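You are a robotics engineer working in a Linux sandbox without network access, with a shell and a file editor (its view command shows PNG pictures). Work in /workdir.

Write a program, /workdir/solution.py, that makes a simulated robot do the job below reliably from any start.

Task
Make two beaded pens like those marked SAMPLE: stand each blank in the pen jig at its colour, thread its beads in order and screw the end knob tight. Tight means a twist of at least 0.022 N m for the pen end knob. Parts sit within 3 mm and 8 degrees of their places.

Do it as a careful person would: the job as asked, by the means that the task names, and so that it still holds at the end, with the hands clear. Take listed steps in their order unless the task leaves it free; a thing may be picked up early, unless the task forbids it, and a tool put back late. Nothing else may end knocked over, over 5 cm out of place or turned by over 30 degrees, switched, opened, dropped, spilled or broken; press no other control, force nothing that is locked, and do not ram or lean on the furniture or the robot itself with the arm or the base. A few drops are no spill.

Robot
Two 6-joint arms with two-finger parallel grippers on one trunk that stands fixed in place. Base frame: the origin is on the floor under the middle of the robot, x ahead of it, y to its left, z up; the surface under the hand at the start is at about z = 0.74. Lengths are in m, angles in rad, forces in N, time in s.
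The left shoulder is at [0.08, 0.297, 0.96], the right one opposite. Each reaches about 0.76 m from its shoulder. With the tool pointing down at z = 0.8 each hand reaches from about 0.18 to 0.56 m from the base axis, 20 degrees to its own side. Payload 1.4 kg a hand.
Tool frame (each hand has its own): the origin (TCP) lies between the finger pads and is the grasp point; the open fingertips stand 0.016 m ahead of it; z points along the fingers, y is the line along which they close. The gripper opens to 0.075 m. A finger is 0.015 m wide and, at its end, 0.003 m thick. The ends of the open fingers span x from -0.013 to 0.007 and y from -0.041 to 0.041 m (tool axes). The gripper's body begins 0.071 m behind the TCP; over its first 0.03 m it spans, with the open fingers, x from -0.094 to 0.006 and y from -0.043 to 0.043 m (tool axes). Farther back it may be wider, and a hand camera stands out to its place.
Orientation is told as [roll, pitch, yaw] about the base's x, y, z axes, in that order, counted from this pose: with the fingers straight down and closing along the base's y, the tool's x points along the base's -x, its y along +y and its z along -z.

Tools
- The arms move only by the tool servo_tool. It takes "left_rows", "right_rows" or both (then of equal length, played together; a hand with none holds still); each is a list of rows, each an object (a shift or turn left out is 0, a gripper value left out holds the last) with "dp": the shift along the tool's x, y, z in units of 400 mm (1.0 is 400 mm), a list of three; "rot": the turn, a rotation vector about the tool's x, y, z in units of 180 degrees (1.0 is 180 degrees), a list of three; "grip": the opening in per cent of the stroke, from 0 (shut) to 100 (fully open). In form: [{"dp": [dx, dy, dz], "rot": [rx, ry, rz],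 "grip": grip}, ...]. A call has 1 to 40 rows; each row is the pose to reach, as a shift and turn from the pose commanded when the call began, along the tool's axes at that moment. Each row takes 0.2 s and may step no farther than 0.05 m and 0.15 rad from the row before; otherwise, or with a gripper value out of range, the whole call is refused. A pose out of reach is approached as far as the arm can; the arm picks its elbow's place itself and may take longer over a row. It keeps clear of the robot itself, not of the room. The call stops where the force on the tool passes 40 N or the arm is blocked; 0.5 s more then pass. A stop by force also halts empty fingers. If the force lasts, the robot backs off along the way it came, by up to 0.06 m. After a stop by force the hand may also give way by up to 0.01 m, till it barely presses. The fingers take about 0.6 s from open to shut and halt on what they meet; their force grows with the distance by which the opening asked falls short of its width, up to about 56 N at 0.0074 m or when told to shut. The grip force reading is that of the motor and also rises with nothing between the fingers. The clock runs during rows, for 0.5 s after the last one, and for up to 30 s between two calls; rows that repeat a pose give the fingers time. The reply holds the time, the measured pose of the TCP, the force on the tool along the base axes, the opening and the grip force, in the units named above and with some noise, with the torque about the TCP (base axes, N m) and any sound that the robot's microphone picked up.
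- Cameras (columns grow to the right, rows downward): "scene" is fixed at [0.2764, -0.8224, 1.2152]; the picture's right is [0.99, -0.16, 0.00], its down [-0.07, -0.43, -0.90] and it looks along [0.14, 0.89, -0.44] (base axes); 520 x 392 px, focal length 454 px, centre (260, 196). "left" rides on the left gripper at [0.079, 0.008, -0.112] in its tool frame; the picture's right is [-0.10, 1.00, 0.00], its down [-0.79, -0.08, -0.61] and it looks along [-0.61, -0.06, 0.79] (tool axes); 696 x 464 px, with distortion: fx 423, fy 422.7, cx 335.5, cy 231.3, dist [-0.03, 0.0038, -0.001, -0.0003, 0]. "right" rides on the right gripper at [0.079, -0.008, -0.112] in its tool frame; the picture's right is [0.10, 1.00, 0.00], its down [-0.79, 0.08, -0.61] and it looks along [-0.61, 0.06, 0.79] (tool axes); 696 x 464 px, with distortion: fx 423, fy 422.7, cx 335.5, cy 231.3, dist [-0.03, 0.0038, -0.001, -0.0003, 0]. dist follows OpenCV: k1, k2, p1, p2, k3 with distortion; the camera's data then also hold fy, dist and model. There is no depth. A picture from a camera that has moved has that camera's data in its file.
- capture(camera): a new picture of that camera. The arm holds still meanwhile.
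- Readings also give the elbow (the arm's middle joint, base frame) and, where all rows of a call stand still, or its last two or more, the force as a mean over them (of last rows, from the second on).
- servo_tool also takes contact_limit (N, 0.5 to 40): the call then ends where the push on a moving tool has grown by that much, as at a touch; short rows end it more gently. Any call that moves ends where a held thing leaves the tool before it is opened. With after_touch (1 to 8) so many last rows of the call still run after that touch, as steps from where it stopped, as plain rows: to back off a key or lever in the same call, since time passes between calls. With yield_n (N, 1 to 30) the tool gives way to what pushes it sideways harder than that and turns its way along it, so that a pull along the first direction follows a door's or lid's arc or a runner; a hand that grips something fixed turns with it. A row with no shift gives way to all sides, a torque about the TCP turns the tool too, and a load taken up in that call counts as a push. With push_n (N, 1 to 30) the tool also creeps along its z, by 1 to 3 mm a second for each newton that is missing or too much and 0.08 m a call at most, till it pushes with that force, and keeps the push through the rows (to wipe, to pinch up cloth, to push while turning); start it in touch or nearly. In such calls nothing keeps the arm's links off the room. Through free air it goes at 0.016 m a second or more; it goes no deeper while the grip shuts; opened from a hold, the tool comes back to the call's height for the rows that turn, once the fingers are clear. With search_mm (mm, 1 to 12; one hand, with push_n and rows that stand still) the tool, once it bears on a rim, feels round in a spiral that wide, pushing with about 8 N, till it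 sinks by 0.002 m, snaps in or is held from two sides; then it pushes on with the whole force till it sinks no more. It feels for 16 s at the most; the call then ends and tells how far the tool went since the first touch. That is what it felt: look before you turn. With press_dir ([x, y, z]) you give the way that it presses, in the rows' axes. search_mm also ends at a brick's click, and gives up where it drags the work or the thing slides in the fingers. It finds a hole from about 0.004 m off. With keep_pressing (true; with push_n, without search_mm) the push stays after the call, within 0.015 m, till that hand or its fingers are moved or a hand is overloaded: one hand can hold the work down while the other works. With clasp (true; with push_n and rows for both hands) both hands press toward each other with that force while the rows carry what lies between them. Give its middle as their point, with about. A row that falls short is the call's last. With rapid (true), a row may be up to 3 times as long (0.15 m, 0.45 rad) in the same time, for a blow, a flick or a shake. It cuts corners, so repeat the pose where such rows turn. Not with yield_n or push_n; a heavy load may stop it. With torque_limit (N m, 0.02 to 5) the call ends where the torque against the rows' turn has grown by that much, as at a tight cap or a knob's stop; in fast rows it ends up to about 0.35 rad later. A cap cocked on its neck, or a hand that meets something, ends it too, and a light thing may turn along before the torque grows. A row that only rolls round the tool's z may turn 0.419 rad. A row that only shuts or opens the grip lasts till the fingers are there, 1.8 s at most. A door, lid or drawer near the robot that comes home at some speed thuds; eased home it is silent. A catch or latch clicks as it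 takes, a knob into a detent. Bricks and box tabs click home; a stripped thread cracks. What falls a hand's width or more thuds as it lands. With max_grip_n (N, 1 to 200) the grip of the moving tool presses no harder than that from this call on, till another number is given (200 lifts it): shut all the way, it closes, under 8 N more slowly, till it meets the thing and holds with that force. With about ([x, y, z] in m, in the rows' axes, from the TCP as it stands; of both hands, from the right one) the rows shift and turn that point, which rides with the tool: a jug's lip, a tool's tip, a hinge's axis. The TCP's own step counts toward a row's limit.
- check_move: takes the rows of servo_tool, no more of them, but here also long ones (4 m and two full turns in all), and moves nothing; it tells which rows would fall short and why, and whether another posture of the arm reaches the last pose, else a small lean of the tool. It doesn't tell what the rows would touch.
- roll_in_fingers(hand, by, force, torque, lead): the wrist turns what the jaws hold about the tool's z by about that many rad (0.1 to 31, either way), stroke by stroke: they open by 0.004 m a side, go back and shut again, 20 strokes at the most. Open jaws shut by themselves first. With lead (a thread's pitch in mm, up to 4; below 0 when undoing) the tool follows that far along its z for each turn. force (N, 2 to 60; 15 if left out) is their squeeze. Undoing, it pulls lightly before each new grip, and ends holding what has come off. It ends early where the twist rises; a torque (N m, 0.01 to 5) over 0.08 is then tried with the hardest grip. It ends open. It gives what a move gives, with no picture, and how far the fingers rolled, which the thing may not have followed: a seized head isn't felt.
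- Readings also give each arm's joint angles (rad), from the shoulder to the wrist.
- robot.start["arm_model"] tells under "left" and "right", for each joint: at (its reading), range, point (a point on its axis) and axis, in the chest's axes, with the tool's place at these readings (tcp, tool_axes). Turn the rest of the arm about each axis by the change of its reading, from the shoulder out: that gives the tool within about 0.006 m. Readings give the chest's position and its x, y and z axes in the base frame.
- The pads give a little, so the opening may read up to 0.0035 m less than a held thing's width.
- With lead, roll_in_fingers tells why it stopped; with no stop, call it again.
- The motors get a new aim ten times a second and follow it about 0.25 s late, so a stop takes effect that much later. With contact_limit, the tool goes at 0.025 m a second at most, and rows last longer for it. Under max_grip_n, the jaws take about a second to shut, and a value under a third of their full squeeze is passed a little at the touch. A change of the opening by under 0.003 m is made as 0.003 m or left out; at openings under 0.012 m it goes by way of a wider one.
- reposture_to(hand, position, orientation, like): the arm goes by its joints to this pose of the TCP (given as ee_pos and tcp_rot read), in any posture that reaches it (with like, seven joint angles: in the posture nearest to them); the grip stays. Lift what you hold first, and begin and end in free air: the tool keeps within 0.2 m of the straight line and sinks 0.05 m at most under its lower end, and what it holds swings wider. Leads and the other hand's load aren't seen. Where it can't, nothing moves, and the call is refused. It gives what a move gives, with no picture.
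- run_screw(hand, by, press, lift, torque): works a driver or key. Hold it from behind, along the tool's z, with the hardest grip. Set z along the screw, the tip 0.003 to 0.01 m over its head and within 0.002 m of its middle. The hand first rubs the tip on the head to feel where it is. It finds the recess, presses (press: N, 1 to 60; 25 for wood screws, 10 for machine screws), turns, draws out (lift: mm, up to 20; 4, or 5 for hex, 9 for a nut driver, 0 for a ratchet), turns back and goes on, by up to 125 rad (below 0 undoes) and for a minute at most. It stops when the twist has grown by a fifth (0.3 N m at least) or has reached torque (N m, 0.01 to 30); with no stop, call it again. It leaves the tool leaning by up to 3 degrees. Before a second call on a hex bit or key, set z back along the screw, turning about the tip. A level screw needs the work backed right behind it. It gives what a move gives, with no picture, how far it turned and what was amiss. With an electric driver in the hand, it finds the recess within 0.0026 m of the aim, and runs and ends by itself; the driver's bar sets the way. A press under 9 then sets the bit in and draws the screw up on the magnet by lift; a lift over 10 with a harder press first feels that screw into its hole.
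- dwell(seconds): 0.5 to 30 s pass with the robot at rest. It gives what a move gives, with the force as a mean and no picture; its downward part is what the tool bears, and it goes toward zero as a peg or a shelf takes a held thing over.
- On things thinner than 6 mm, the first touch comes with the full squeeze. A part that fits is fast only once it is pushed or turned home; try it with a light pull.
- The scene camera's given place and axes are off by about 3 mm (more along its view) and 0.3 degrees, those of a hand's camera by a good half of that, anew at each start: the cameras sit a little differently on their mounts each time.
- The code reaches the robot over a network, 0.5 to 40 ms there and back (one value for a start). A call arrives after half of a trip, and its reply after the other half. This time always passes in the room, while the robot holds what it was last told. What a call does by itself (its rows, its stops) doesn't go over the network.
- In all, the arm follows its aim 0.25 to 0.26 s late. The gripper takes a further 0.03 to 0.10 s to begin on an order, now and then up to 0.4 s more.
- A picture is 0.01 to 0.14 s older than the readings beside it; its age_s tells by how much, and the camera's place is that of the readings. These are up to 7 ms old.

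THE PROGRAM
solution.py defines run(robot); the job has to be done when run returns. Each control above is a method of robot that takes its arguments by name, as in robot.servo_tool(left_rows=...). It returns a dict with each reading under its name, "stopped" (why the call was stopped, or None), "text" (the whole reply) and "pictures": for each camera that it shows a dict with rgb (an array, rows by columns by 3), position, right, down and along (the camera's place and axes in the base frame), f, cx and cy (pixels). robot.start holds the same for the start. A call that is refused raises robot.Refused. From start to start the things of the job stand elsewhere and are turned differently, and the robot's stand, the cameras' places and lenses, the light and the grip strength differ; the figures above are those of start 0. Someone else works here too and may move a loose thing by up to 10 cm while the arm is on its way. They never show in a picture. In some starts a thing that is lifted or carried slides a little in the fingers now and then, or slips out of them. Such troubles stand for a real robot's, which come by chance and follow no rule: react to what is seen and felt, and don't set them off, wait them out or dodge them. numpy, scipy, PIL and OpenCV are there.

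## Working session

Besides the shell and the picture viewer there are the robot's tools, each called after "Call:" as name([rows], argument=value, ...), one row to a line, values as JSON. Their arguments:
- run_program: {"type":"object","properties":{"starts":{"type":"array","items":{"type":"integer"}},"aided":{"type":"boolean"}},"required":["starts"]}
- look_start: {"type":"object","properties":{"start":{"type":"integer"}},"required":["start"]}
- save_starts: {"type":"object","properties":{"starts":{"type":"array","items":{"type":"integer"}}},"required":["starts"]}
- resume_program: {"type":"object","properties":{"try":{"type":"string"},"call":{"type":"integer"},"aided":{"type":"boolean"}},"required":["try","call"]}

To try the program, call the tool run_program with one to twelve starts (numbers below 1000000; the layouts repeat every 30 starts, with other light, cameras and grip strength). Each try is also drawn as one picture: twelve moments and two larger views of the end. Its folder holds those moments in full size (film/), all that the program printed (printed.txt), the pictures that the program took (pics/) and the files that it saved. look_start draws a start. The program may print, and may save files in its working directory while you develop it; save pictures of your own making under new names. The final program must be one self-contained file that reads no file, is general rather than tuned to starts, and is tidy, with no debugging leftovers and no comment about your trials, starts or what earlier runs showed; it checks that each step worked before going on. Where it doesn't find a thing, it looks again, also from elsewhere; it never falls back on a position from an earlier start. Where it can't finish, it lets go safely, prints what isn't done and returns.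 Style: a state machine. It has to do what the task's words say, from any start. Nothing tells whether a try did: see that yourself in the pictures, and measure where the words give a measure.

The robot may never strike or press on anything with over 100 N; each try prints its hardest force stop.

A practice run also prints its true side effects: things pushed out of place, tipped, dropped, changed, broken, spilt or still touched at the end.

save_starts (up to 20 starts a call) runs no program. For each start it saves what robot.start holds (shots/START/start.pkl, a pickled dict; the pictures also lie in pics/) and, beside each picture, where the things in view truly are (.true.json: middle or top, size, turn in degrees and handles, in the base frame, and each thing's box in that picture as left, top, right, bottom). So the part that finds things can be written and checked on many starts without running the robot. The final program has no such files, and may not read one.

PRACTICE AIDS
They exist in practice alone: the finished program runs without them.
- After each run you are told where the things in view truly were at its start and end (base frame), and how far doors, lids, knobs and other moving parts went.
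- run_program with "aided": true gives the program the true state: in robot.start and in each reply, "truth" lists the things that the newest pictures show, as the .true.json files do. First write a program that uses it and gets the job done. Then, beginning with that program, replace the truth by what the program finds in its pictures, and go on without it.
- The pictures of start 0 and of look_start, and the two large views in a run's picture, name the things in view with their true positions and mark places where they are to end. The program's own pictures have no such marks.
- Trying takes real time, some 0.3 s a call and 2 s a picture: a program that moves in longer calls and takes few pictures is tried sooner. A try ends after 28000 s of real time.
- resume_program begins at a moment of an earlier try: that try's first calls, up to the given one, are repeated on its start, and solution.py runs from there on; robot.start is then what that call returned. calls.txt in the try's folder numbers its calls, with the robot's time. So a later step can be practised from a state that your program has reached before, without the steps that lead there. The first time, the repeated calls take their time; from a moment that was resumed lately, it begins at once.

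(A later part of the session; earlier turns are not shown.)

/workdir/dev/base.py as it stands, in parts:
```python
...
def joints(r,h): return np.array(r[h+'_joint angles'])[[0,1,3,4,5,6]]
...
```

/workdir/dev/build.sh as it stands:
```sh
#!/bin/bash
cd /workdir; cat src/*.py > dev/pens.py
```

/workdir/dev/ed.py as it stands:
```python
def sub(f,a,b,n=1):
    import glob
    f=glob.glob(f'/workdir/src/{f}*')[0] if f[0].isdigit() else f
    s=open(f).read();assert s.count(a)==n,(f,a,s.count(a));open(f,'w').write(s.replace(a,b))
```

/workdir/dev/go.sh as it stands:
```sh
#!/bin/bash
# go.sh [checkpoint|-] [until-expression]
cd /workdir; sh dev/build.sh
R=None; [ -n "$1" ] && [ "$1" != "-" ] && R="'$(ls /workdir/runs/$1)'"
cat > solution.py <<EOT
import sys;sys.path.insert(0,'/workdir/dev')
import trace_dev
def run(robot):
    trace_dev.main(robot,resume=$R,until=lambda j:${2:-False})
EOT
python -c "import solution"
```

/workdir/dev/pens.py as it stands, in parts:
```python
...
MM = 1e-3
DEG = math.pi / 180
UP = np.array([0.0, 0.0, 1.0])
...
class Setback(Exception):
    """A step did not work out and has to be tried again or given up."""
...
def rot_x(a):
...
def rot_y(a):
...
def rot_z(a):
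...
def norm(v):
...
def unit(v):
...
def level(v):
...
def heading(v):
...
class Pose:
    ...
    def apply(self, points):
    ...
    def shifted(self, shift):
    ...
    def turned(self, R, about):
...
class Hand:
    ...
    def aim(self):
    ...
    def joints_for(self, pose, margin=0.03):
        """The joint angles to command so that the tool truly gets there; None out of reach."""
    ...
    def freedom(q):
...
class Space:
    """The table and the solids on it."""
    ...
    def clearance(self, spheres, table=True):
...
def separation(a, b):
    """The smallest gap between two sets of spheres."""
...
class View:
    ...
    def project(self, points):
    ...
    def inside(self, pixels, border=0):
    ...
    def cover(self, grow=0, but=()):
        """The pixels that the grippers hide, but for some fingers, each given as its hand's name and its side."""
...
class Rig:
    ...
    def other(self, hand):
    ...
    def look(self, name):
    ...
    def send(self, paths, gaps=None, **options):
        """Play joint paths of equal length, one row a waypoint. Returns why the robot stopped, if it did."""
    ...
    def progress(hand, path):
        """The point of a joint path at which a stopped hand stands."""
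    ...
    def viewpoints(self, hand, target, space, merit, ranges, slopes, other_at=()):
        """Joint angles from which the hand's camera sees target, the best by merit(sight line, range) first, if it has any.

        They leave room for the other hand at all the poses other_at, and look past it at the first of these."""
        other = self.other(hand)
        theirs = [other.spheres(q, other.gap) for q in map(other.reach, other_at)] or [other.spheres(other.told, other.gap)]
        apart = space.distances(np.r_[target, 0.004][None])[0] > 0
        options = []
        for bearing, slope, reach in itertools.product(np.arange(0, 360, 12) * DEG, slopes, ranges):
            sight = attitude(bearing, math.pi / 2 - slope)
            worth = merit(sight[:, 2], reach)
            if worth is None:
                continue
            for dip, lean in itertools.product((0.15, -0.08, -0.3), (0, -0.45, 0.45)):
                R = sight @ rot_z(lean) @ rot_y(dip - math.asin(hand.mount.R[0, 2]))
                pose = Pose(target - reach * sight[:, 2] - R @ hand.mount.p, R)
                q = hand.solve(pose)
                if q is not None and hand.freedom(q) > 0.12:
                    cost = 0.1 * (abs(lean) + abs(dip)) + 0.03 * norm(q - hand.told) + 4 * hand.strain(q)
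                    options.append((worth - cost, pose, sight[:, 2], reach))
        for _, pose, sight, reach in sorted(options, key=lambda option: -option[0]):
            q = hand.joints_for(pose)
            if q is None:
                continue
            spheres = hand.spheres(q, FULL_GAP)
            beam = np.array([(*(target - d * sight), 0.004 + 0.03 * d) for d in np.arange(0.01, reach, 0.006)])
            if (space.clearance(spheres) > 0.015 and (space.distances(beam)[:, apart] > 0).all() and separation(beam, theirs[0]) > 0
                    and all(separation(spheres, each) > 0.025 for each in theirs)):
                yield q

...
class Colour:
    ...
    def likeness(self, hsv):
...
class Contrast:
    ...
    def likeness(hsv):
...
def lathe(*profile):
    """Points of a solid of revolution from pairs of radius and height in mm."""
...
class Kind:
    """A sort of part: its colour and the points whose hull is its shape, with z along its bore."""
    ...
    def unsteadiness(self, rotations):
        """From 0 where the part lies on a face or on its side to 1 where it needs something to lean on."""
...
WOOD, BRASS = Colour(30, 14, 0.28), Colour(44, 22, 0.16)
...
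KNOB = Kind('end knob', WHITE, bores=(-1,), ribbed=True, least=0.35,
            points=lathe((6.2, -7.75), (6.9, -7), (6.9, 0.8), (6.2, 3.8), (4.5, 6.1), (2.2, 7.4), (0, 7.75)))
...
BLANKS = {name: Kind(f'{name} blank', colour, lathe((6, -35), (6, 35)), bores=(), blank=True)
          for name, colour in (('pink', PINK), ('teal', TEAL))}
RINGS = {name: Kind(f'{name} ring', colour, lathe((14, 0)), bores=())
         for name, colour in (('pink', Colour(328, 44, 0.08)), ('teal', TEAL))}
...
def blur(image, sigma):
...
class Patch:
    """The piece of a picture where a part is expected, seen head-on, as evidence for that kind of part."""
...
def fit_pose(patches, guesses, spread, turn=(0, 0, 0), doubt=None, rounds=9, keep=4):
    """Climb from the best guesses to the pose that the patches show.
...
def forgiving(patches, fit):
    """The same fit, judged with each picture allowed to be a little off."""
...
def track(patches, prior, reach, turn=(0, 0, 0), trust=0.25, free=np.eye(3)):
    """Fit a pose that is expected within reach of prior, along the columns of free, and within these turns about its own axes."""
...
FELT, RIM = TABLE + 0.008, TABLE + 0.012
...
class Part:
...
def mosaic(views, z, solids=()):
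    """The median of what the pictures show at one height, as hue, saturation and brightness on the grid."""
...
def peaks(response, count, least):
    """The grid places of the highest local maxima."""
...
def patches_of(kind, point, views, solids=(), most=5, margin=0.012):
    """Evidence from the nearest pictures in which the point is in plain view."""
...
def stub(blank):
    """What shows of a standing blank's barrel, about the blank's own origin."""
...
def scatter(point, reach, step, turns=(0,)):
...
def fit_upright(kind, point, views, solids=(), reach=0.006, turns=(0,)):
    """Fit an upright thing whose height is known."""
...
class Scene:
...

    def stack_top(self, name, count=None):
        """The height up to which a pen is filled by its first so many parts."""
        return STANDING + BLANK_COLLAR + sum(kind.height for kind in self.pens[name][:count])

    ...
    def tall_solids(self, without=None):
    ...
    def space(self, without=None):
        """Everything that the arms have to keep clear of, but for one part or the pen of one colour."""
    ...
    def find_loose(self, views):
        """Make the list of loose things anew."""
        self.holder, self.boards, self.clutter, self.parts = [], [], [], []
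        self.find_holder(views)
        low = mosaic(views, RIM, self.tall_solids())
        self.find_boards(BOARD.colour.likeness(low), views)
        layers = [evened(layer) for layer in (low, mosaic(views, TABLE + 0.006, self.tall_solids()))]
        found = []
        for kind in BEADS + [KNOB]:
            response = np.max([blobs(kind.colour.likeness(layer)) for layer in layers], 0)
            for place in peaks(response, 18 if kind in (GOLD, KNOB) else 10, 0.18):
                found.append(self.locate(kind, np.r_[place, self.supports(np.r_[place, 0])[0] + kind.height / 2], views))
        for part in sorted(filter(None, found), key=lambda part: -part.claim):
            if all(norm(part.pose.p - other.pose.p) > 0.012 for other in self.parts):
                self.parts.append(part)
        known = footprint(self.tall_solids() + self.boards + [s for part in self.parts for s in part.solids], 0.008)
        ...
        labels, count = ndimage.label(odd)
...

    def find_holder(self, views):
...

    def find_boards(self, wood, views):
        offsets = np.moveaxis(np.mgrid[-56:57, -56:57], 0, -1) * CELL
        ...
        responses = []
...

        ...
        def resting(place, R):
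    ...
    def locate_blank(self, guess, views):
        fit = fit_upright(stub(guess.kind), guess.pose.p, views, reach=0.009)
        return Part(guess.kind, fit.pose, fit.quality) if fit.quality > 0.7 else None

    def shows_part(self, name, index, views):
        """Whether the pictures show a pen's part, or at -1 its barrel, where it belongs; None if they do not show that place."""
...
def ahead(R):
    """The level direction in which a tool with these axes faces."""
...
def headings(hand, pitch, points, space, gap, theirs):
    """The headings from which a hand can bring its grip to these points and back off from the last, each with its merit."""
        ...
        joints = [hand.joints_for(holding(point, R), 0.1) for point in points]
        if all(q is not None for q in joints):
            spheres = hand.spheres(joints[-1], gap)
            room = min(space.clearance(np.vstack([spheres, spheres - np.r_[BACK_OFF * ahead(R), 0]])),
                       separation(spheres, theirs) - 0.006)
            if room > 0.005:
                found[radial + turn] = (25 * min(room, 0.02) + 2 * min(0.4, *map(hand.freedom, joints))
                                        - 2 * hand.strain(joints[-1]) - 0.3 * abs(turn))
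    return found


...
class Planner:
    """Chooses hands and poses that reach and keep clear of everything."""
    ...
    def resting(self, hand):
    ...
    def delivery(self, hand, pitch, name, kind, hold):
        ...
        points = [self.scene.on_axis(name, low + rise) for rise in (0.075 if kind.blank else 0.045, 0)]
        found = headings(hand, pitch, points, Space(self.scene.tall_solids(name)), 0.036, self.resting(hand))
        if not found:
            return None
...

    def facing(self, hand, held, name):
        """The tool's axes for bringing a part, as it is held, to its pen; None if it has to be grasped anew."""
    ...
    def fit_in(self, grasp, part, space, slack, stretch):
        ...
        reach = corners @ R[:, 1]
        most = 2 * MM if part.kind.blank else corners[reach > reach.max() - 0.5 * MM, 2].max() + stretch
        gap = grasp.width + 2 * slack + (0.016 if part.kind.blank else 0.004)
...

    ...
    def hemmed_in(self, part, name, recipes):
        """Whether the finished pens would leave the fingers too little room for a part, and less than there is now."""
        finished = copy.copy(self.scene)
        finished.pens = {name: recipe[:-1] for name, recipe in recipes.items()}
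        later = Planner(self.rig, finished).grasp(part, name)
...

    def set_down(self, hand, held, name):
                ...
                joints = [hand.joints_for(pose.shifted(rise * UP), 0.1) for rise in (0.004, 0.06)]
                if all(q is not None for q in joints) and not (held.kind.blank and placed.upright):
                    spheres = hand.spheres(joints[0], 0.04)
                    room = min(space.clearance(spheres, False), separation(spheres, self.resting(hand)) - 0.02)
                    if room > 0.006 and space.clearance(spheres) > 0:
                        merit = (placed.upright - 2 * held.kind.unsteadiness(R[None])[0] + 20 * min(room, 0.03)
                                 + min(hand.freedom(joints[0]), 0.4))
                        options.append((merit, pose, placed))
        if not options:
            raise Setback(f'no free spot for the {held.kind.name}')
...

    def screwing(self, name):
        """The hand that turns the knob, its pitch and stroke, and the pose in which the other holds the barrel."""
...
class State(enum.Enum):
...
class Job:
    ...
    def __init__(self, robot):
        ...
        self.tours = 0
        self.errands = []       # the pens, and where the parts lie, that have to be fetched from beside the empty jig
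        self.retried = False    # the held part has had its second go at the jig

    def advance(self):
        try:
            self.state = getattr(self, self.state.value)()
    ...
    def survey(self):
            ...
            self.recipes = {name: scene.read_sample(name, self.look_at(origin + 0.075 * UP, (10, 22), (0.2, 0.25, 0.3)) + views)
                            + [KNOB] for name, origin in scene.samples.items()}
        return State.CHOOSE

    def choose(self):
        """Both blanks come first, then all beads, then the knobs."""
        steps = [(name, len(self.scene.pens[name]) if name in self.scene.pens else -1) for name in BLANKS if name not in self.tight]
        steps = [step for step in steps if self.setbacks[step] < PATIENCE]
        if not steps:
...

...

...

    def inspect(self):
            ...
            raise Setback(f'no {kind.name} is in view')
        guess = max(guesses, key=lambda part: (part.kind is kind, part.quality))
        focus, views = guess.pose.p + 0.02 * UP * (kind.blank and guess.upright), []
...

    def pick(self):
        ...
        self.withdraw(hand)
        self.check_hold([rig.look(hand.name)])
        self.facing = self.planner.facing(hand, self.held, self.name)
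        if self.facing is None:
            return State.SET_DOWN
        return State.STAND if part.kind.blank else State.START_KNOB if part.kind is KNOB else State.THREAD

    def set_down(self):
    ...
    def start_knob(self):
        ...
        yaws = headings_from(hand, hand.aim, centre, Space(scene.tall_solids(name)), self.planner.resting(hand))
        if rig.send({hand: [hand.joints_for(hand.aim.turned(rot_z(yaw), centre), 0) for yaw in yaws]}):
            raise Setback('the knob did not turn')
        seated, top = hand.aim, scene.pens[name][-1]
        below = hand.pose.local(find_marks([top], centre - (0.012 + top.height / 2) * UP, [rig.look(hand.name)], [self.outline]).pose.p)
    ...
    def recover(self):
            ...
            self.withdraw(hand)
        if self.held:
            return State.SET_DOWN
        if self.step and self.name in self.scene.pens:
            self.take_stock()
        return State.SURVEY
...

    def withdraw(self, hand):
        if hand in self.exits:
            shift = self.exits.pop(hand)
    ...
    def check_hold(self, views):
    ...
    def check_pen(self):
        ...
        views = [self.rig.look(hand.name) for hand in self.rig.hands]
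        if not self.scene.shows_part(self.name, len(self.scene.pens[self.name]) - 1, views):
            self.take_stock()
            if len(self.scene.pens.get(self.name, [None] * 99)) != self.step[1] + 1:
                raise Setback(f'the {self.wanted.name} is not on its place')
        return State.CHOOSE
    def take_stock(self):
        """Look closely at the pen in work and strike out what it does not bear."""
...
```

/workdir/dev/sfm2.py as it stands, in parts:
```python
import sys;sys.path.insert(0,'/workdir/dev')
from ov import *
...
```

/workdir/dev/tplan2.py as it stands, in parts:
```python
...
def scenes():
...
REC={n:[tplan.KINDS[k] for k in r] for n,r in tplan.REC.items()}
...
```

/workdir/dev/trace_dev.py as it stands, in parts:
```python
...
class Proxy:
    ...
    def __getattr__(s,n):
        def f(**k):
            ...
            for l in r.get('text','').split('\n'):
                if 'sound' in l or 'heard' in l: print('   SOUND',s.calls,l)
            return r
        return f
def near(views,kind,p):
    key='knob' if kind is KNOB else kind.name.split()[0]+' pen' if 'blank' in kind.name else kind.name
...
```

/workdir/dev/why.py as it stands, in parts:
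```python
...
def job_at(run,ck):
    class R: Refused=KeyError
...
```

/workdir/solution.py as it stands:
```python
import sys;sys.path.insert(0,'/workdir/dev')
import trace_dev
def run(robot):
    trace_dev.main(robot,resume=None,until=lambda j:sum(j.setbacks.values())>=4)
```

View /workdir/tmp/a.png

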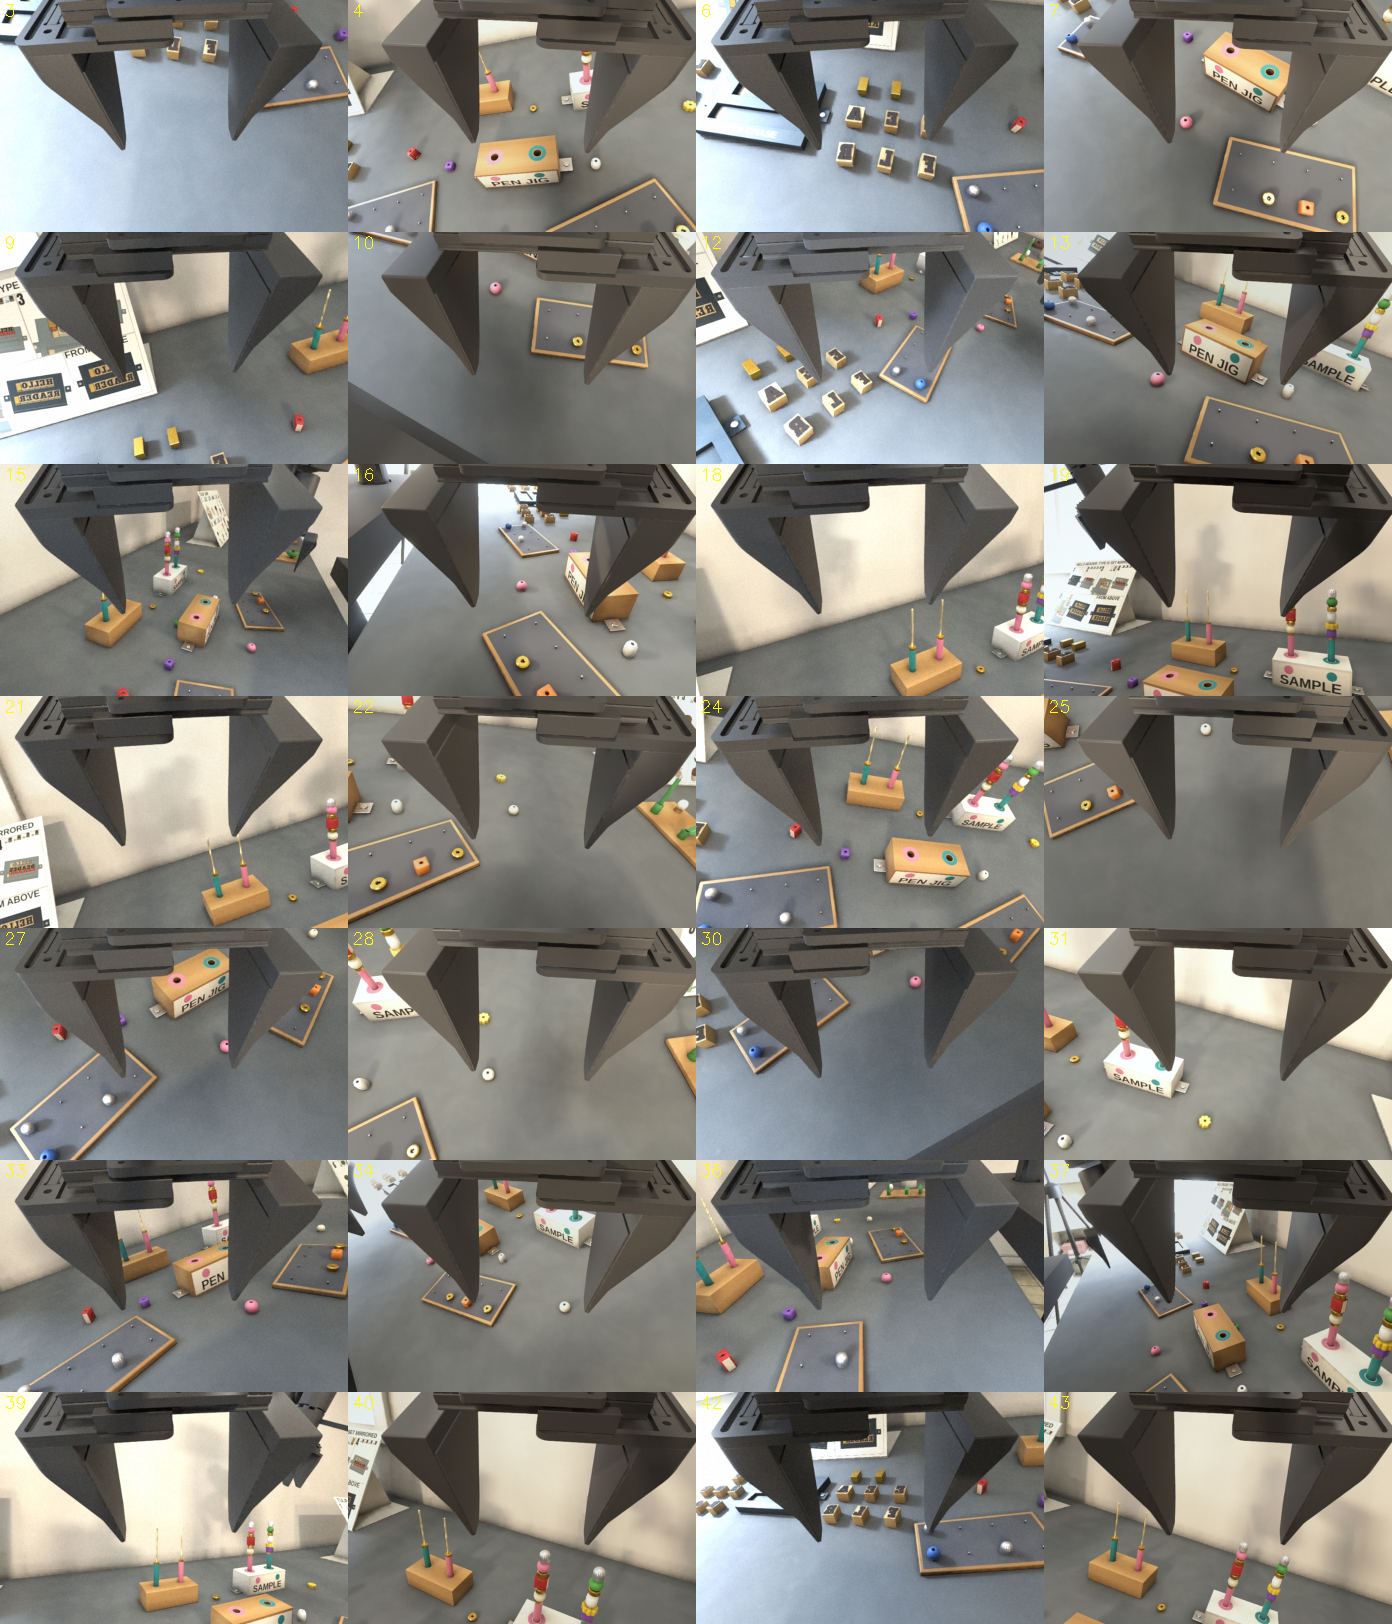

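```bash
cd /workdir && cat > /tmp/e.py <<'EOF'
import sys;sys.path.insert(0,'/workdir/dev')
from ed import sub
sub('80','''        self.errands = []       # the pens, and where the parts lie, that have to be fetched from beside the empty jig
''','''        self.errands = []       # parts that have to be moved away from the jig while it is empty, each with its step
''')
sub('80','''                            + [KNOB] for name, origin in scene.samples.items()}
        return State.CHOOSE
''','''                            + [KNOB] for name, origin in scene.samples.items()}
        steps = {kind: (name, recipe.index(kind)) for name, recipe in self.recipes.items() for kind in recipe}
        self.errands = [(part, steps[part.kind]) for part in scene.parts
                        if not scene.pens and part.kind in steps and self.setbacks[steps[part.kind]] < 2
                        and self.planner.hemmed_in(part, steps[part.kind][0], self.recipes)]
        return State.CHOOSE
''')
sub('80','''        """Both blanks come first, then all beads, then the knobs."""
''','''        """After the errands both blanks come first, then all beads, then the knobs."""
        self.part = None
        if self.errands:
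            self.part, self.step = self.errands.pop()
            return State.INSPECT
''')
sub('80','''        guess = max(guesses, key=lambda part: (part.kind is kind, part.quality))''','''        guess = max(guesses, key=lambda part: (part.kind is kind, part is self.part, part.quality))''')
sub('80','''        self.check_hold([rig.look(hand.name)])
        self.facing = self.planner.facing(hand, self.held, self.name)
        if self.facing is None:
            return State.SET_DOWN
        return State.STAND if part.kind.blank else State.START_KNOB if part.kind is KNOB else State.THREAD
''','''        self.retried = False
        self.check_hold([rig.look(hand.name)])
        return self.onward()
''')
sub('80','''        if self.held:
            return State.SET_DOWN
        if self.step and''','''        if self.held:
            spent, self.retried = self.retried, self.setbacks[self.step] > 2 or not self.held.kind.blank
            return State.SET_DOWN if spent else self.onward()
        if self.step and''')
sub('80','''    def withdraw(self, hand):
''','''    def onward(self):
        """The state that comes next for the held part."""
        kind = self.held.kind
        self.facing = self.planner.facing(self.hand, self.held, self.name)
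        if self.facing is None or not (kind.blank or self.name in self.scene.pens):
            return State.SET_DOWN
        return State.STAND if kind.blank else State.START_KNOB if kind is KNOB else State.THREAD

    def withdraw(self, hand):
''')
sub('80','''        if rig.send({hand: [hand.joints_for(hand.aim.turned(rot_z(yaw), centre), 0) for yaw in yaws]}):
            raise Setback('the knob did not turn')
''','''        rig.send({hand: [hand.joints_for(hand.aim.turned(rot_z(yaw), centre), 0) for yaw in yaws]})
''')
sub('80','''        if not self.scene.shows_part(self.name, len(self.scene.pens[self.name]) - 1, views):
            self.take_stock()
            if len(self.scene.pens.get(self.name, [None] * 99)) != self.step[1] + 1:
''','''        if not self.scene.shows_part(self.name, self.step[1], views):
            self.take_stock()
            if self.scene.progress(self.name) <= self.step[1]:
''')
sub('80','''        steps = [(name, len(self.scene.pens[name]) if name in self.scene.pens else -1) for name in BLANKS if name not in self.tight]
''','''        steps = [(name, self.scene.progress(name)) for name in BLANKS if name not in self.tight]
''')
sub('60','''    def stack_top(self, name, count=None):''','''    def progress(self, name):
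        """How many parts a pen bears; -1 before its blank stands."""
        return len(self.pens[name]) if name in self.pens else -1

    def stack_top(self, name, count=None):''')
sub('70','''        finished = copy.copy(self.scene)
''','''        if min(norm(level(part.pose.p - hole)) for hole in self.scene.holes.values()) > 0.2:
            return False
        finished = copy.copy(self.scene)
''')
# set_down
sub('70','''        options = []
        for up in [UP] + [sign * part.R[:, i] for sign in (-1, 1) for i in ((0, 1, 2) if held.kind.square else (2,))]:
''','''        ups = [UP] + [sign * part.R[:, i] for sign in (-1, 1) for i in ((0, 1, 2) if held.kind.square else (2,))]
        if held.kind.blank:
            ups = [unit(np.cross(part.R[:, 2], np.cross(part.R[:, 2], tool.R[:, 2])))]
        options = []
        for up in ups:
''')
sub('70','''                if all(q is not None for q in joints) and not (held.kind.blank and placed.upright):
                    spheres = hand.spheres(joints[0], 0.04)
                    room = min(space.clearance(spheres, False), separation(spheres, self.resting(hand)) - 0.02)
                    if room > 0.006 and space.clearance(spheres) > 0:
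                        merit = (placed.upright - 2 * held.kind.unsteadiness(R[None])[0] + 20 * min(room, 0.03)
                                 + min(hand.freedom(joints[0]), 0.4))
                        options.append((merit, pose, placed))
''','''                if all(q is not None for q in joints):
                    spheres = hand.spheres(joints[0], 0.04, loaded=True)
                    room = min(space.clearance(spheres, False), separation(spheres, self.resting(hand)) - 0.02)
                    drop = max(0.0, -Space().clearance(hand.spheres(joints[0], 0.04)))
                    if room > 0.006 and drop < 0.012:
                        merit = (placed.upright - 2 * held.kind.unsteadiness(R[None])[0] + 20 * min(room, 0.03)
                                 + min(hand.freedom(joints[0]), 0.4) - 400 * drop)
                        options.append((merit, pose.shifted(drop * UP), placed))
''')
sub('70','''        most = 2 * MM if part.kind.blank else corners''','''        most = 2 * MM if part.kind.blank and part.upright else corners''')
sub('70','''        found = headings(hand, pitch, points, Space(self.scene.tall_solids(name)), 0.036, self.resting(hand))
''','''        space = self.scene.space(name) if kind.blank else Space(self.scene.tall_solids(name))
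        found = headings(hand, pitch, points, space, 0.036, self.resting(hand))
''')
# lying blanks
sub('60','''        self.find_holder(views)
''','''        self.find_holder(views)
        self.find_lying_blanks(views)
''')
sub('60','''    def find_boards(self, wood, views):''','''    def find_lying_blanks(self, views):
        for name, kind in BLANKS.items():
            if name not in self.pens and all(part.kind is not kind for part in self.parts):
                places = peaks(blur(kind.colour.likeness(mosaic(views, FELT, self.tall_solids())), 7), 4, 0.1)
                found = [self.locate_blank(Part(kind, Pose(np.r_[place, FELT], rot_y(90 * DEG))), views) for place in places]
                self.parts += sorted(filter(None, found), key=lambda part: part.quality)[-1:]

    def find_boards(self, wood, views):''')
sub('60','''        fit = fit_upright(stub(guess.kind), guess.pose.p, views, reach=0.009)
        return Part(guess.kind, fit.pose, fit.quality) if fit.quality > 0.7 else None
''','''        """The blank that stands or lies near a guess; the rod tells which way a lying one points."""
        kind, point = guess.kind, guess.pose.p
        if guess.upright:
            fit = fit_upright(stub(kind), point, views, reach=0.009)
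            return Part(kind, fit.pose, fit.quality) if fit.quality > 0.7 else None
        solids = self.tall_solids(guess)
        patches = patches_of(kind, point, views, solids, margin=0.024)
        if not patches:
            return None
        guesses = [Pose(pose.p, pose.R @ rot_y(90 * DEG)) for pose in scatter(point, 0.016, 0.004, np.arange(0, 180, 10) * DEG)]
        fit = forgiving(patches, fit_pose(patches, guesses, 2 * MM * np.eye(3), (0.08, 0.08, 0), rounds=12,
                                          doubt=lambda p, R: 0.003 * ((p[:, 2] - FELT) / MM) ** 2 + R[:, 2, 2] ** 2))

        def rod_shows(pose):
            rod = Pose(pose.apply(ROD.middle), pose.R)
            patches = [Patch(view, pose, ROD, view.cover(2)) for view in views if view.inside(view.project(rod.p), 8)][:5]
            return track(patches, pose, 0.003, (0.03, 0.03, 0)).score if patches else 0.0

        pose = max(fit.pose, Pose(fit.pose.p, fit.pose.R @ rot_x(math.pi)), key=rod_shows)
        return Part(kind, pose, fit.quality) if fit.quality > 0.8 else None
''')
sub('60','''            rod = Pose(pose.apply(ROD.middle), pose.R)
            patches = [Patch(view, pose, ROD, view.cover(2)) for view in views if view.inside(view.project(rod.p), 8)][:5]
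''','''            patches = patches_of(ROD, pose.apply(ROD_MIDDLE), views, solids)
            pose = Pose(pose.apply(ROD_MIDDLE), pose.R)
''')
sub('50','''RINGS = {''','''ROD, ROD_MIDDLE = Kind('rod', BRASS, lathe((1.5, -38), (1.5, 38)), bores=()), 0.077 * UP
RINGS = {''')
EOF
python /tmp/e.py; sh dev/build.sh; cat > /tmp/t3.py <<'EOF'
import sys;sys.path.insert(0,'/workdir/dev')
from tplan2 import *
for n,sc in scenes():
    sc.parts=[p for p in sc.parts if p.kind not in sum(REC.values(),[]) and not p.kind.blank]
    sc.pens={k:list(v) for k,v in REC.items()}
    pl=Planner(tplan.R(),sc);t0=time.time();out=[]
    for name in REC:
        try:
            w,p,f,l,h=pl.screwing(name)
            out.append(f'{name} {w.name} p{p/DEG:.0f} {f/DEG:.0f}..{l/DEG:.0f} hold {heading(ahead(h.R))/DEG:.0f}/{math.atan2(h.R[:,2]@ahead(h.R),-h.R[2,2])/DEG:.0f}')
        except Setback as e: out.append(str(e))
    print(n,'%.0f'%(sc.holes['pink'][1]*1e3),'t%.0f'%(time.time()-t0),' | '.join(out),flush=True)
EOF
python /tmp/t3.py
```

```text
0 -4 t2 pink left p35 7..-91 hold 13/70 | teal right p25 83..-36 hold -13/70
1 -55 t2 pink right p35 57..-41 hold -81/70 | teal right p25 78..-41 hold -9/70
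2 -55 t2 pink right p35 57..-34 hold -39/70 | teal right p25 78..-41 hold -9/70
5 -54 t2 pink right p35 57..-27 hold -32/70 | teal right p25 78..-41 hold -9/70
8 -56 t2 pink right p35 50..-34 hold -39/70 | teal right p25 78..-41 hold -9/70
10 -6 t2 pink left p35 0..-91 hold 6/70 | teal right p25 83..-36 hold -6/70
11 -5 t2 pink left p35 7..-91 hold 13/70 | teal right p25 83..-36 hold -13/70
16 -5 t2 pink left p35 7..-91 hold 13/70 | teal right p25 83..-36 hold -6/70
17 -107 t2 pink right p25 59..-46 hold -43/70 | teal right p25 79..-40 hold -5/70
18 -54 t2 pink left p35 3..-81 hold 8/70 | teal right p25 78..-41 hold -9/70
22 -55 t2 pink right p35 57..-27 hold -32/70 | teal right p25 78..-41 hold -9/70
28 -106 t2 pink right p25 59..-46 hold -43/70 | teal right p25 79..-40 hold -5/70
028_start3 -105 t2 pink right p25 59..-46 hold -29/70 | teal right p25 79..-40 hold -12/70
028_start4 -6 t2 pink left p35 0..-91 hold 6/70 | teal right p25 83..-36 hold -6/70
028_start7 -6 t3 pink left p35 7..-91 hold 13/70 | teal right p25 83..-36 hold -6/70
028_start9 -104 t2 pink right p25 59..-46 hold -43/70 | teal right p25 72..-47 hold -12/70
```

```bash
cd /workdir && cat > /tmp/e.py <<'EOF'
import sys;sys.path.insert(0,'/workdir/dev')
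from ed import sub
sub('80','''            if turned > 30 * math.pi:
''','''            if turned > 24 * math.pi or rig.other(hand).gap < BLANKS[name].radius:
''')
EOF
python /tmp/e.py; sh dev/go.sh 028_start9/ck/630_tighten.pkl "j.state.value=='choose' or sum(j.setbacks.values())>=2"; cat solution.py
```

```text
import sys;sys.path.insert(0,'/workdir/dev')
import trace_dev
def run(robot):
    trace_dev.main(robot,resume='/workdir/runs/028_start9/ck/630_tighten.pkl',until=lambda j:j.state.value=='choose' or sum(j.setbacks.values())>=2)
```

Call:
resume_program(try="028_start9", call=630, aided=true)

```text
start 9: the program ran to its end; ended at 830 s after 0 calls; force stops 0; side effects: none; picture: runs/029_start9/film.png
truly, at the start (base frame, m): pink pen blank middle [0.717, -0.11, 0.827], turned -105.0 degrees; cream ball bead middle [0.41, -0.363, 0.756], turned -87.0 degrees; gold spacer bead middle [0.365, -0.412, 0.752], turned -87.0 degrees; red book bead middle [0.65, -0.01, 0.751], turned -122.0 degrees; gold spacer bead middle [0.38, -0.276, 0.752], turned -16.0 degrees; pink ball bead middle [0.454, -0.031, 0.748], turned -65.0 degrees; teal pen blank middle [0.733, -0.052, 0.827], turned -105.0 degrees; purple cube bead middle [0.499, 0.088, 0.755], turned -88.0 degrees; yellow daisy bead middle [0.424, -0.4, 0.753], turned 20.0 degrees; white barrel bead middle [0.393, -0.182, 0.75], turned -73.0 degrees; gold spacer bead middle [0.359, -0.32, 0.752], turned -87.0 degrees; green ball bead middle [0.394, -0.088, 0.748], turned 157.0 degrees; pen end knob middle [0.516, 0.164, 0.756], turned 30.0 degrees; pen end knob middle [0.451, 0.087, 0.756], turned -88.0 degrees; blue ball bead middle [0.448, 0.179, 0.756], turned -88.0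 degrees; bead board middle [0.385, -0.341, 0.746], turned -87.0 degrees
truly, at the end (base frame, m): pink pen blank middle [0.498, -0.106, 0.828], turned -159.0 degrees; red book bead middle [0.497, -0.106, 0.869], turned 168.0 degrees; gold spacer bead middle [0.497, -0.107, 0.884], turned -10.0 degrees; pink ball bead middle [0.498, -0.107, 0.896], turned -129.0 degrees; teal pen blank middle [0.497, -0.175, 0.828], turned -105.0 degrees; purple cube bead middle [0.497, -0.175, 0.841], turned -83.0 degrees; yellow daisy bead middle [0.497, -0.174, 0.854], turned 56.0 degrees; white barrel bead middle [0.497, -0.174, 0.869], turned -77.0 degrees; gold spacer bead middle [0.496, -0.174, 0.884], turned -62.0 degrees; green ball bead middle [0.497, -0.174, 0.896], turned 142.0 degrees; pen end knob middle [0.514, 0.162, 0.756], turned 30.0 degrees; pen end knob middle [0.497, -0.107, 0.916], turned -167.0 degrees; letter r block middle [0.453, 0.355, 0.752], turned -85.0 degrees; letter l block middle [0.453, 0.295, 0.752], turned -94.0 degrees; bead board middle [0.473, 0.109, 0.746], turned -89.0 degrees; pen blank holder middle [0.721, -0.082, 0.76], turned -104.0 degrees

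SUM calls 630 t 0 real 0 pens {'pink': 6, 'teal': 5} tight set() setbacks []
```

```bash
cd /workdir && python - <<'EOF'
import sys;sys.path.insert(0,'/workdir/dev')
from why import *
j=job_at('028_start9','630_tighten');print(j.state,j.setbacks)
EOF
sh dev/go.sh 028_start9/ck/630_tighten.pkl "j.state.value!='tighten'"; cat solution.py
```

```text
State.TIGHTEN Counter({None: 2})
import sys;sys.path.insert(0,'/workdir/dev')
import trace_dev
def run(robot):
    trace_dev.main(robot,resume='/workdir/runs/028_start9/ck/630_tighten.pkl',until=lambda j:j.state.value!='tighten')
```

Call:
resume_program(try="028_start9", call=630, aided=true)

```text
start 9: the program ran to its end; ended at 860 s after 16 calls; force stops 0; side effects: pen blank pink is still touched; picture: runs/030_start9/film.png
truly, at the start (base frame, m): pink pen blank middle [0.717, -0.11, 0.827], turned -105.0 degrees; cream ball bead middle [0.41, -0.363, 0.756], turned -87.0 degrees; gold spacer bead middle [0.365, -0.412, 0.752], turned -87.0 degrees; red book bead middle [0.65, -0.01, 0.751], turned -122.0 degrees; gold spacer bead middle [0.38, -0.276, 0.752], turned -16.0 degrees; pink ball bead middle [0.454, -0.031, 0.748], turned -65.0 degrees; teal pen blank middle [0.733, -0.052, 0.827], turned -105.0 degrees; purple cube bead middle [0.499, 0.088, 0.755], turned -88.0 degrees; yellow daisy bead middle [0.424, -0.4, 0.753], turned 20.0 degrees; white barrel bead middle [0.393, -0.182, 0.75], turned -73.0 degrees; gold spacer bead middle [0.359, -0.32, 0.752], turned -87.0 degrees; green ball bead middle [0.394, -0.088, 0.748], turned 157.0 degrees; pen end knob middle [0.516, 0.164, 0.756], turned 30.0 degrees; pen end knob middle [0.451, 0.087, 0.756], turned -88.0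 degrees; blue ball bead middle [0.448, 0.179, 0.756], turned -88.0 degrees; bead board middle [0.385, -0.341, 0.746], turned -87.0 degrees
truly, at the end (base frame, m): pink pen blank middle [0.498, -0.105, 0.828], turned -161.0 degrees; cream ball bead middle [0.498, -0.106, 0.842], turned -90.0 degrees; gold spacer bead middle [0.498, -0.106, 0.854], turned -71.0 degrees; red book bead middle [0.498, -0.106, 0.869], turned 166.0 degrees; gold spacer bead middle [0.498, -0.106, 0.884], turned -13.0 degrees; pink ball bead middle [0.498, -0.106, 0.896], turned -132.0 degrees; teal pen blank middle [0.497, -0.175, 0.828], turned -105.0 degrees; purple cube bead middle [0.497, -0.175, 0.841], turned -83.0 degrees; yellow daisy bead middle [0.497, -0.174, 0.854], turned 56.0 degrees; green ball bead middle [0.497, -0.174, 0.896], turned 142.0 degrees; pen end knob middle [0.514, 0.162, 0.756], turned 30.0 degrees; pen end knob middle [0.498, -0.106, 0.916], turned -170.0 degrees; bead board middle [0.473, 0.109, 0.746], turned -89.0 degrees; pen blank holder middle [0.721, -0.082, 0.76], turned -104.0 degrees; bead board middle [0.381, -0.34, 0.746], turned -86.0 degrees; blue ball bead middle [0.447, 0.177, 0.756], turned -89.0 degrees
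tighten: the fingers did not close on the knob of the pink pen
SUM calls 646 t 859 real 48 pens {'pink': 6, 'teal': 5} tight set() setbacks ["630:tighten('pink', 6)"]
```

```bash
cd /workdir && cat runs/030_start9/log.txt | cut -c1-160; cut -c1-190 runs/030_start9/moves.txt; rm -f tmp/a.png; python dev/m.py 030_start9 2 1 630-650
```

```text
== 630 tighten ('pink', 6) t0 real0
   633 find_marks pink blank q1.32 seen1.00 d[-1.2 -1.3  0. ] at[ 497.1 -105.7  795. ]
   637 settle n3 miss[ 1.3  0.4 -0. ]
   638 grip 10.8 F19.7 z802.6
   643 find_marks pink ball q0.80 seen0.73 d[ 0.3 -0.5  0.8] at[ 498.6 -104.8  915.6]
   645 grip 0.0 F26.8 z931.9
tighten: the fingers did not close on the knob of the pink pen
Not done: the pink pen is not screwed tight.
Not done: the teal pen lacks end knob.
631 r 12 t834.5 grip [ 297.1 -329.2  995.5] lag [ 2.2  1.  -1. ] dq [0.34, 0.35, -0.02, -0.43, 0.26, 0.21] gap28.4 F [0.5, 0.1, -0.4] 
632 l 18 t838.7 grip [467.8 -69.9 818.7] lag [1.5 4.9 4.3] dq [-0.28, -1.04, 0.75, 0.18, 0.19, -0.39] gap35.6 F [-0.5, -0.3, 2.3] 
634 l 7 t840.8 grip [496.7 -99.3 817. ] lag [2.2 4.  4.6] dq [-0.23, -0.82, 0.63, -0.16, 0.21, -0.44] gap35.6 F [-1.1, 1.0, 1.5] 
635 l 4 t842.1 grip [495.7 -98.2 806.1] lag [1.2 5.1 1.7] dq [-0.22, -0.69, 0.71, 0.16, 0.27, -0.42] gap35.6 F [0.1, 1.0, 1.2] 
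636 l 4 t843.4 grip [ 495.6 -102.7  806.2] lag [1.6 4.  3.1] dq [-0.21, -0.73, 0.59, 0.08, 0.14, -0.3] gap35.6 F [-1.0, 0.6, 1.1] 
637 l 4 t844.8 grip [ 495.9 -102.9  804.5] lag [2.1 3.6 2.8] dq [-0.22, -0.57, 0.42, 0.02, 0.14, -0.28] gap35.6 F [-1.2, 0.8, 0.5] 
638 l 1 t847.1 grip [ 495.6 -102.8  802.6] lag [1.9 3.7 1. ] dq [-0.15, -0.33, 0.37, -0.01, 0.37, -0.3] gap10.8 F [-0.8, 1.3, 0.9] {'max_grip_n': 22}
639 r 12 t850.0 grip [ 492.7 -121.9  951.6] lag [ -5.6 -17.6   6.7] dq [-2.01, -3.07, 3.07, -0.39, -2.18, -3.39] gap28.4 F [2.3, 1.5, 0.4] 
640 r 2 t850.9 grip [ 493.  -122.4  951.8] lag [ -5.3 -18.1  16.9] dq [-2.01, -3.05, 0.77, 1.87, -1.97, -3.39] gap28.4 F [-0.5, -0.3, -0.1] 
642 r 19 t855.3 grip [ 492.8 -119.6  953.3] lag [ -5.6 -15.2  18.4] dq [-1.87, 0.29, -4.89, 7.82, -0.85, -3.7] gap28.4 F [0.5, 0.6, 1.3] 
644 r 3 t856.7 grip [ 493.3 -120.2  933.8] lag [ -5.4 -15.5  17.1] dq [-1.9, 0.1, -4.29, 7.56, -0.82, -3.61] gap28.4 F [1.4, 1.0, 2.7] 
645 r 1 t858.8 grip [ 492.9 -119.9  931.9] lag [ -5.8 -15.1  15.2] dq [-1.91, 0.27, -4.12, 7.45, -0.98, -3.56] gap0.0 F [-2.5, -0.3, -1.4] {'max_grip_n': 10}
646 r 1 t859.8 grip [ 492.6 -120.2  931.9] lag [ -6.1 -15.4  15.2] dq [-1.86, 0.26, -4.13, 7.55, -0.93, -3.56] gap28.1 F [-1.7, -0.8, -1.0] 
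```

View /workdir/tmp/a.png

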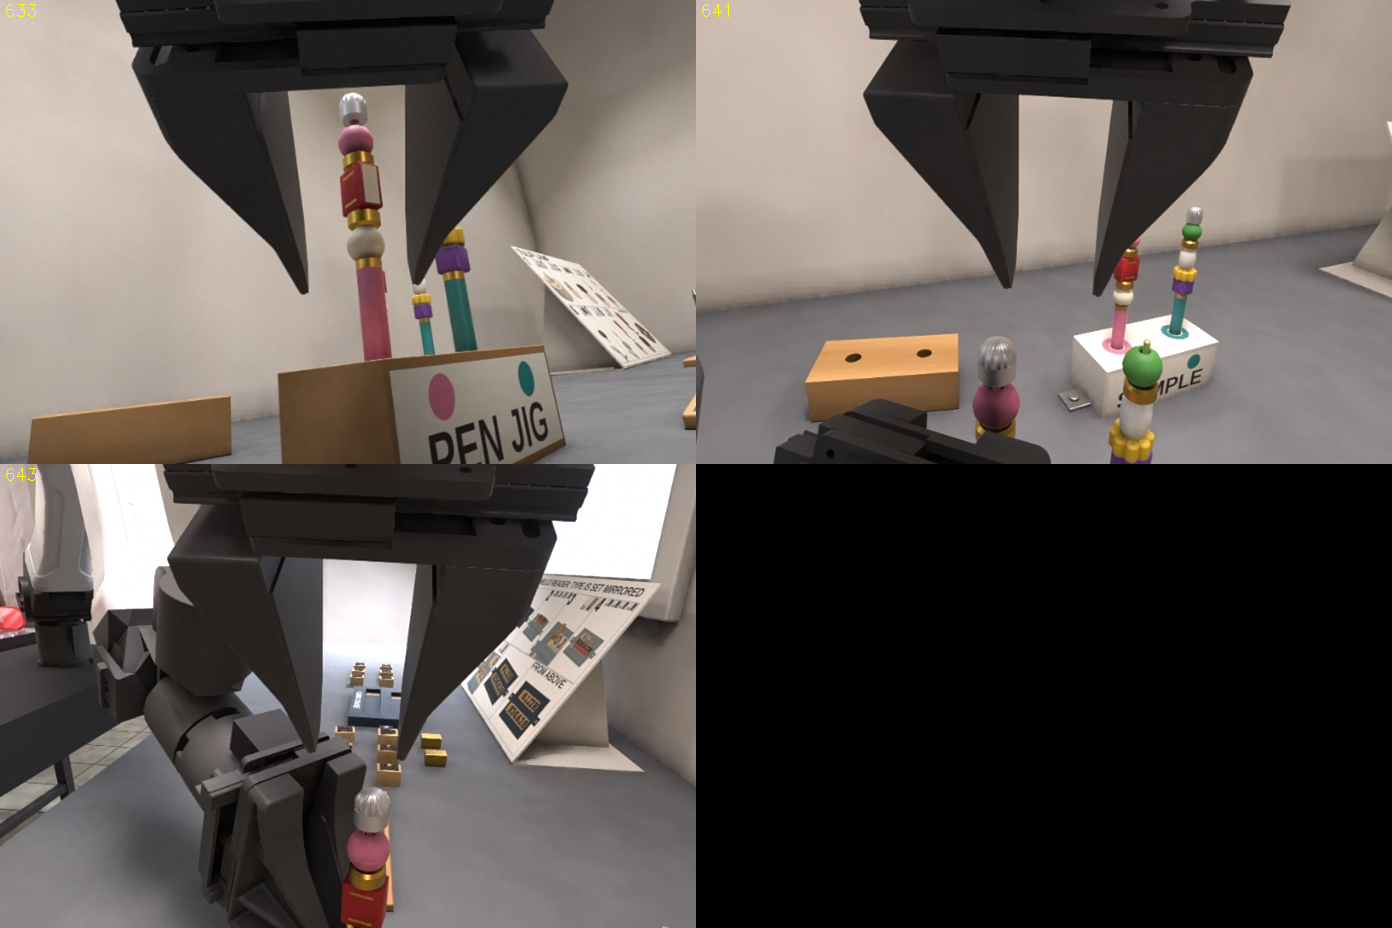

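```bash
cd /workdir && tail -n 12 runs/030_start9/calls.txt | cut -c1-260; grep -n "def __getattr__" -A12 dev/trace_dev.py | head -5; python - <<'EOF'
import sys;sys.path.insert(0,'/workdir/dev')
from ed import sub
sub('/workdir/dev/trace_dev.py',"""                if 'sound' in l or 'heard' in l: print('   SOUND',s.calls,l)
""","""                if 'sound' in l or 'heard' in l: print('   SOUND',s.calls,l)
                elif l.strip() and not l.startswith(('left_','right_','time','chest')) and n!='capture': print('   TEXT',s.calls,l[:400])
            s.keys=list(r)
""")
EOF
```

```text
635 842.1 s servo_tool
636 843.4 s servo_tool
637 844.8 s servo_tool
638 847.1 s servo_tool
639 850.0 s servo_tool
640 850.9 s servo_tool
641 850.9 s capture
642 855.3 s servo_tool
643 855.3 s capture
644 856.7 s servo_tool
645 858.8 s servo_tool
646 859.8 s servo_tool
33:    def __getattr__(s,n):
34-        def f(**k):
35-            s.calls+=1;r=getattr(s.r,n)(**k);s.time=r.get('time',s.time)
36-            if n=='capture': s.truth=r.get('truth') or []
37-            if r.get('stopped'): print('   STOP',s.calls,r['stopped'][:110])
```

Call:
resume_program(try="028_start9", call=630, aided=true)

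```text
start 9: the program ran to its end; ended at 860 s after 16 calls; force stops 0; side effects: pen blank pink is still touched; picture: runs/031_start9/film.png
truly, at the start (base frame, m): pink pen blank middle [0.717, -0.11, 0.827], turned -105.0 degrees; cream ball bead middle [0.41, -0.363, 0.756], turned -87.0 degrees; gold spacer bead middle [0.365, -0.412, 0.752], turned -87.0 degrees; red book bead middle [0.65, -0.01, 0.751], turned -122.0 degrees; gold spacer bead middle [0.38, -0.276, 0.752], turned -16.0 degrees; pink ball bead middle [0.454, -0.031, 0.748], turned -65.0 degrees; teal pen blank middle [0.733, -0.052, 0.827], turned -105.0 degrees; purple cube bead middle [0.499, 0.088, 0.755], turned -88.0 degrees; yellow daisy bead middle [0.424, -0.4, 0.753], turned 20.0 degrees; white barrel bead middle [0.393, -0.182, 0.75], turned -73.0 degrees; gold spacer bead middle [0.359, -0.32, 0.752], turned -87.0 degrees; green ball bead middle [0.394, -0.088, 0.748], turned 157.0 degrees; pen end knob middle [0.516, 0.164, 0.756], turned 30.0 degrees; pen end knob middle [0.451, 0.087, 0.756], turned -88.0 degrees; blue ball bead middle [0.448, 0.179, 0.756], turned -88.0 degrees; bead board middle [0.385, -0.341, 0.746], turned -87.0 degrees
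truly, at the end (base frame, m): pink pen blank middle [0.498, -0.106, 0.828], turned -159.0 degrees; cream ball bead middle [0.498, -0.106, 0.842], turned -88.0 degrees; gold spacer bead middle [0.498, -0.106, 0.854], turned -69.0 degrees; red book bead middle [0.498, -0.106, 0.869], turned 168.0 degrees; gold spacer bead middle [0.498, -0.107, 0.884], turned -10.0 degrees; pink ball bead middle [0.498, -0.107, 0.896], turned -129.0 degrees; teal pen blank middle [0.497, -0.175, 0.828], turned -105.0 degrees; purple cube bead middle [0.497, -0.175, 0.841], turned -83.0 degrees; yellow daisy bead middle [0.497, -0.174, 0.854], turned 56.0 degrees; green ball bead middle [0.497, -0.174, 0.896], turned 142.0 degrees; pen end knob middle [0.514, 0.162, 0.756], turned 30.0 degrees; pen end knob middle [0.498, -0.107, 0.916], turned -167.0 degrees; bead board middle [0.473, 0.109, 0.746], turned -89.0 degrees; pen blank holder middle [0.721, -0.082, 0.76], turned -104.0 degrees; bead board middle [0.381, -0.34, 0.746], turned -86.0 degrees; blue ball bead middle [0.447, 0.177, 0.756], turned -89.0 degrees
tighten: the fingers did not close on the knob of the pink pen
SUM calls 646 t 859 real 50 pens {'pink': 6, 'teal': 5} tight set() setbacks ["630:tighten('pink', 6)"]
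```

```bash
cd /workdir && cut -c1-500 runs/031_start9/log.txt | head -50
```

```text
== 630 tighten ('pink', 6) t0 real0
   TEXT 631 right joints allow a turn about the tool's z of: [2.269, -2.094]
   TEXT 632 left joints allow a turn about the tool's z of: [2.094, -1.92]
   633 find_marks pink blank q1.29 seen1.00 d[-1.4 -1.5  0. ] at[ 496.9 -105.9  795. ]
   TEXT 634 left joints allow a turn about the tool's z of: [2.094, -1.92]
   TEXT 635 left joints allow a turn about the tool's z of: [2.094, -1.92]
   TEXT 636 left joints allow a turn about the tool's z of: [2.094, -1.92]
   TEXT 637 left joints allow a turn about the tool's z of: [2.094, -1.92]
   637 settle n3 miss[0.9 0.4 0.1]
   TEXT 638 left joints allow a turn about the tool's z of: [2.094, -1.92]
   638 grip 11.1 F19.6 z803.5
   TEXT 639 right hand out of reach, approached as far as the arm can: row 11 (row 11: the arm would meet the other arm; short by 0.02 m and 0.035 rad)
   TEXT 639 right joints allow a turn about the tool's z of: [0.0, -2.094]
   TEXT 640 right joints allow a turn about the tool's z of: [0.0, -2.094]
   TEXT 642 right joints allow a turn about the tool's z of: [3.316, -0.698]
   643 find_marks pink ball q0.97 seen0.71 d[ 0.6 -1.5  1.8] at[ 498.8 -105.8  916.6]
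   TEXT 644 right joints allow a turn about the tool's z of: [3.316, -0.698]
   TEXT 645 right joints allow a turn about the tool's z of: [3.316, -0.698]
   645 grip 0.0 F26.6 z925.0
   TEXT 646 right joints allow a turn about the tool's z of: [3.316, -0.698]
tighten: the fingers did not close on the knob of the pink pen
Not done: the pink pen is not screwed tight.
Not done: the teal pen lacks end knob.
```

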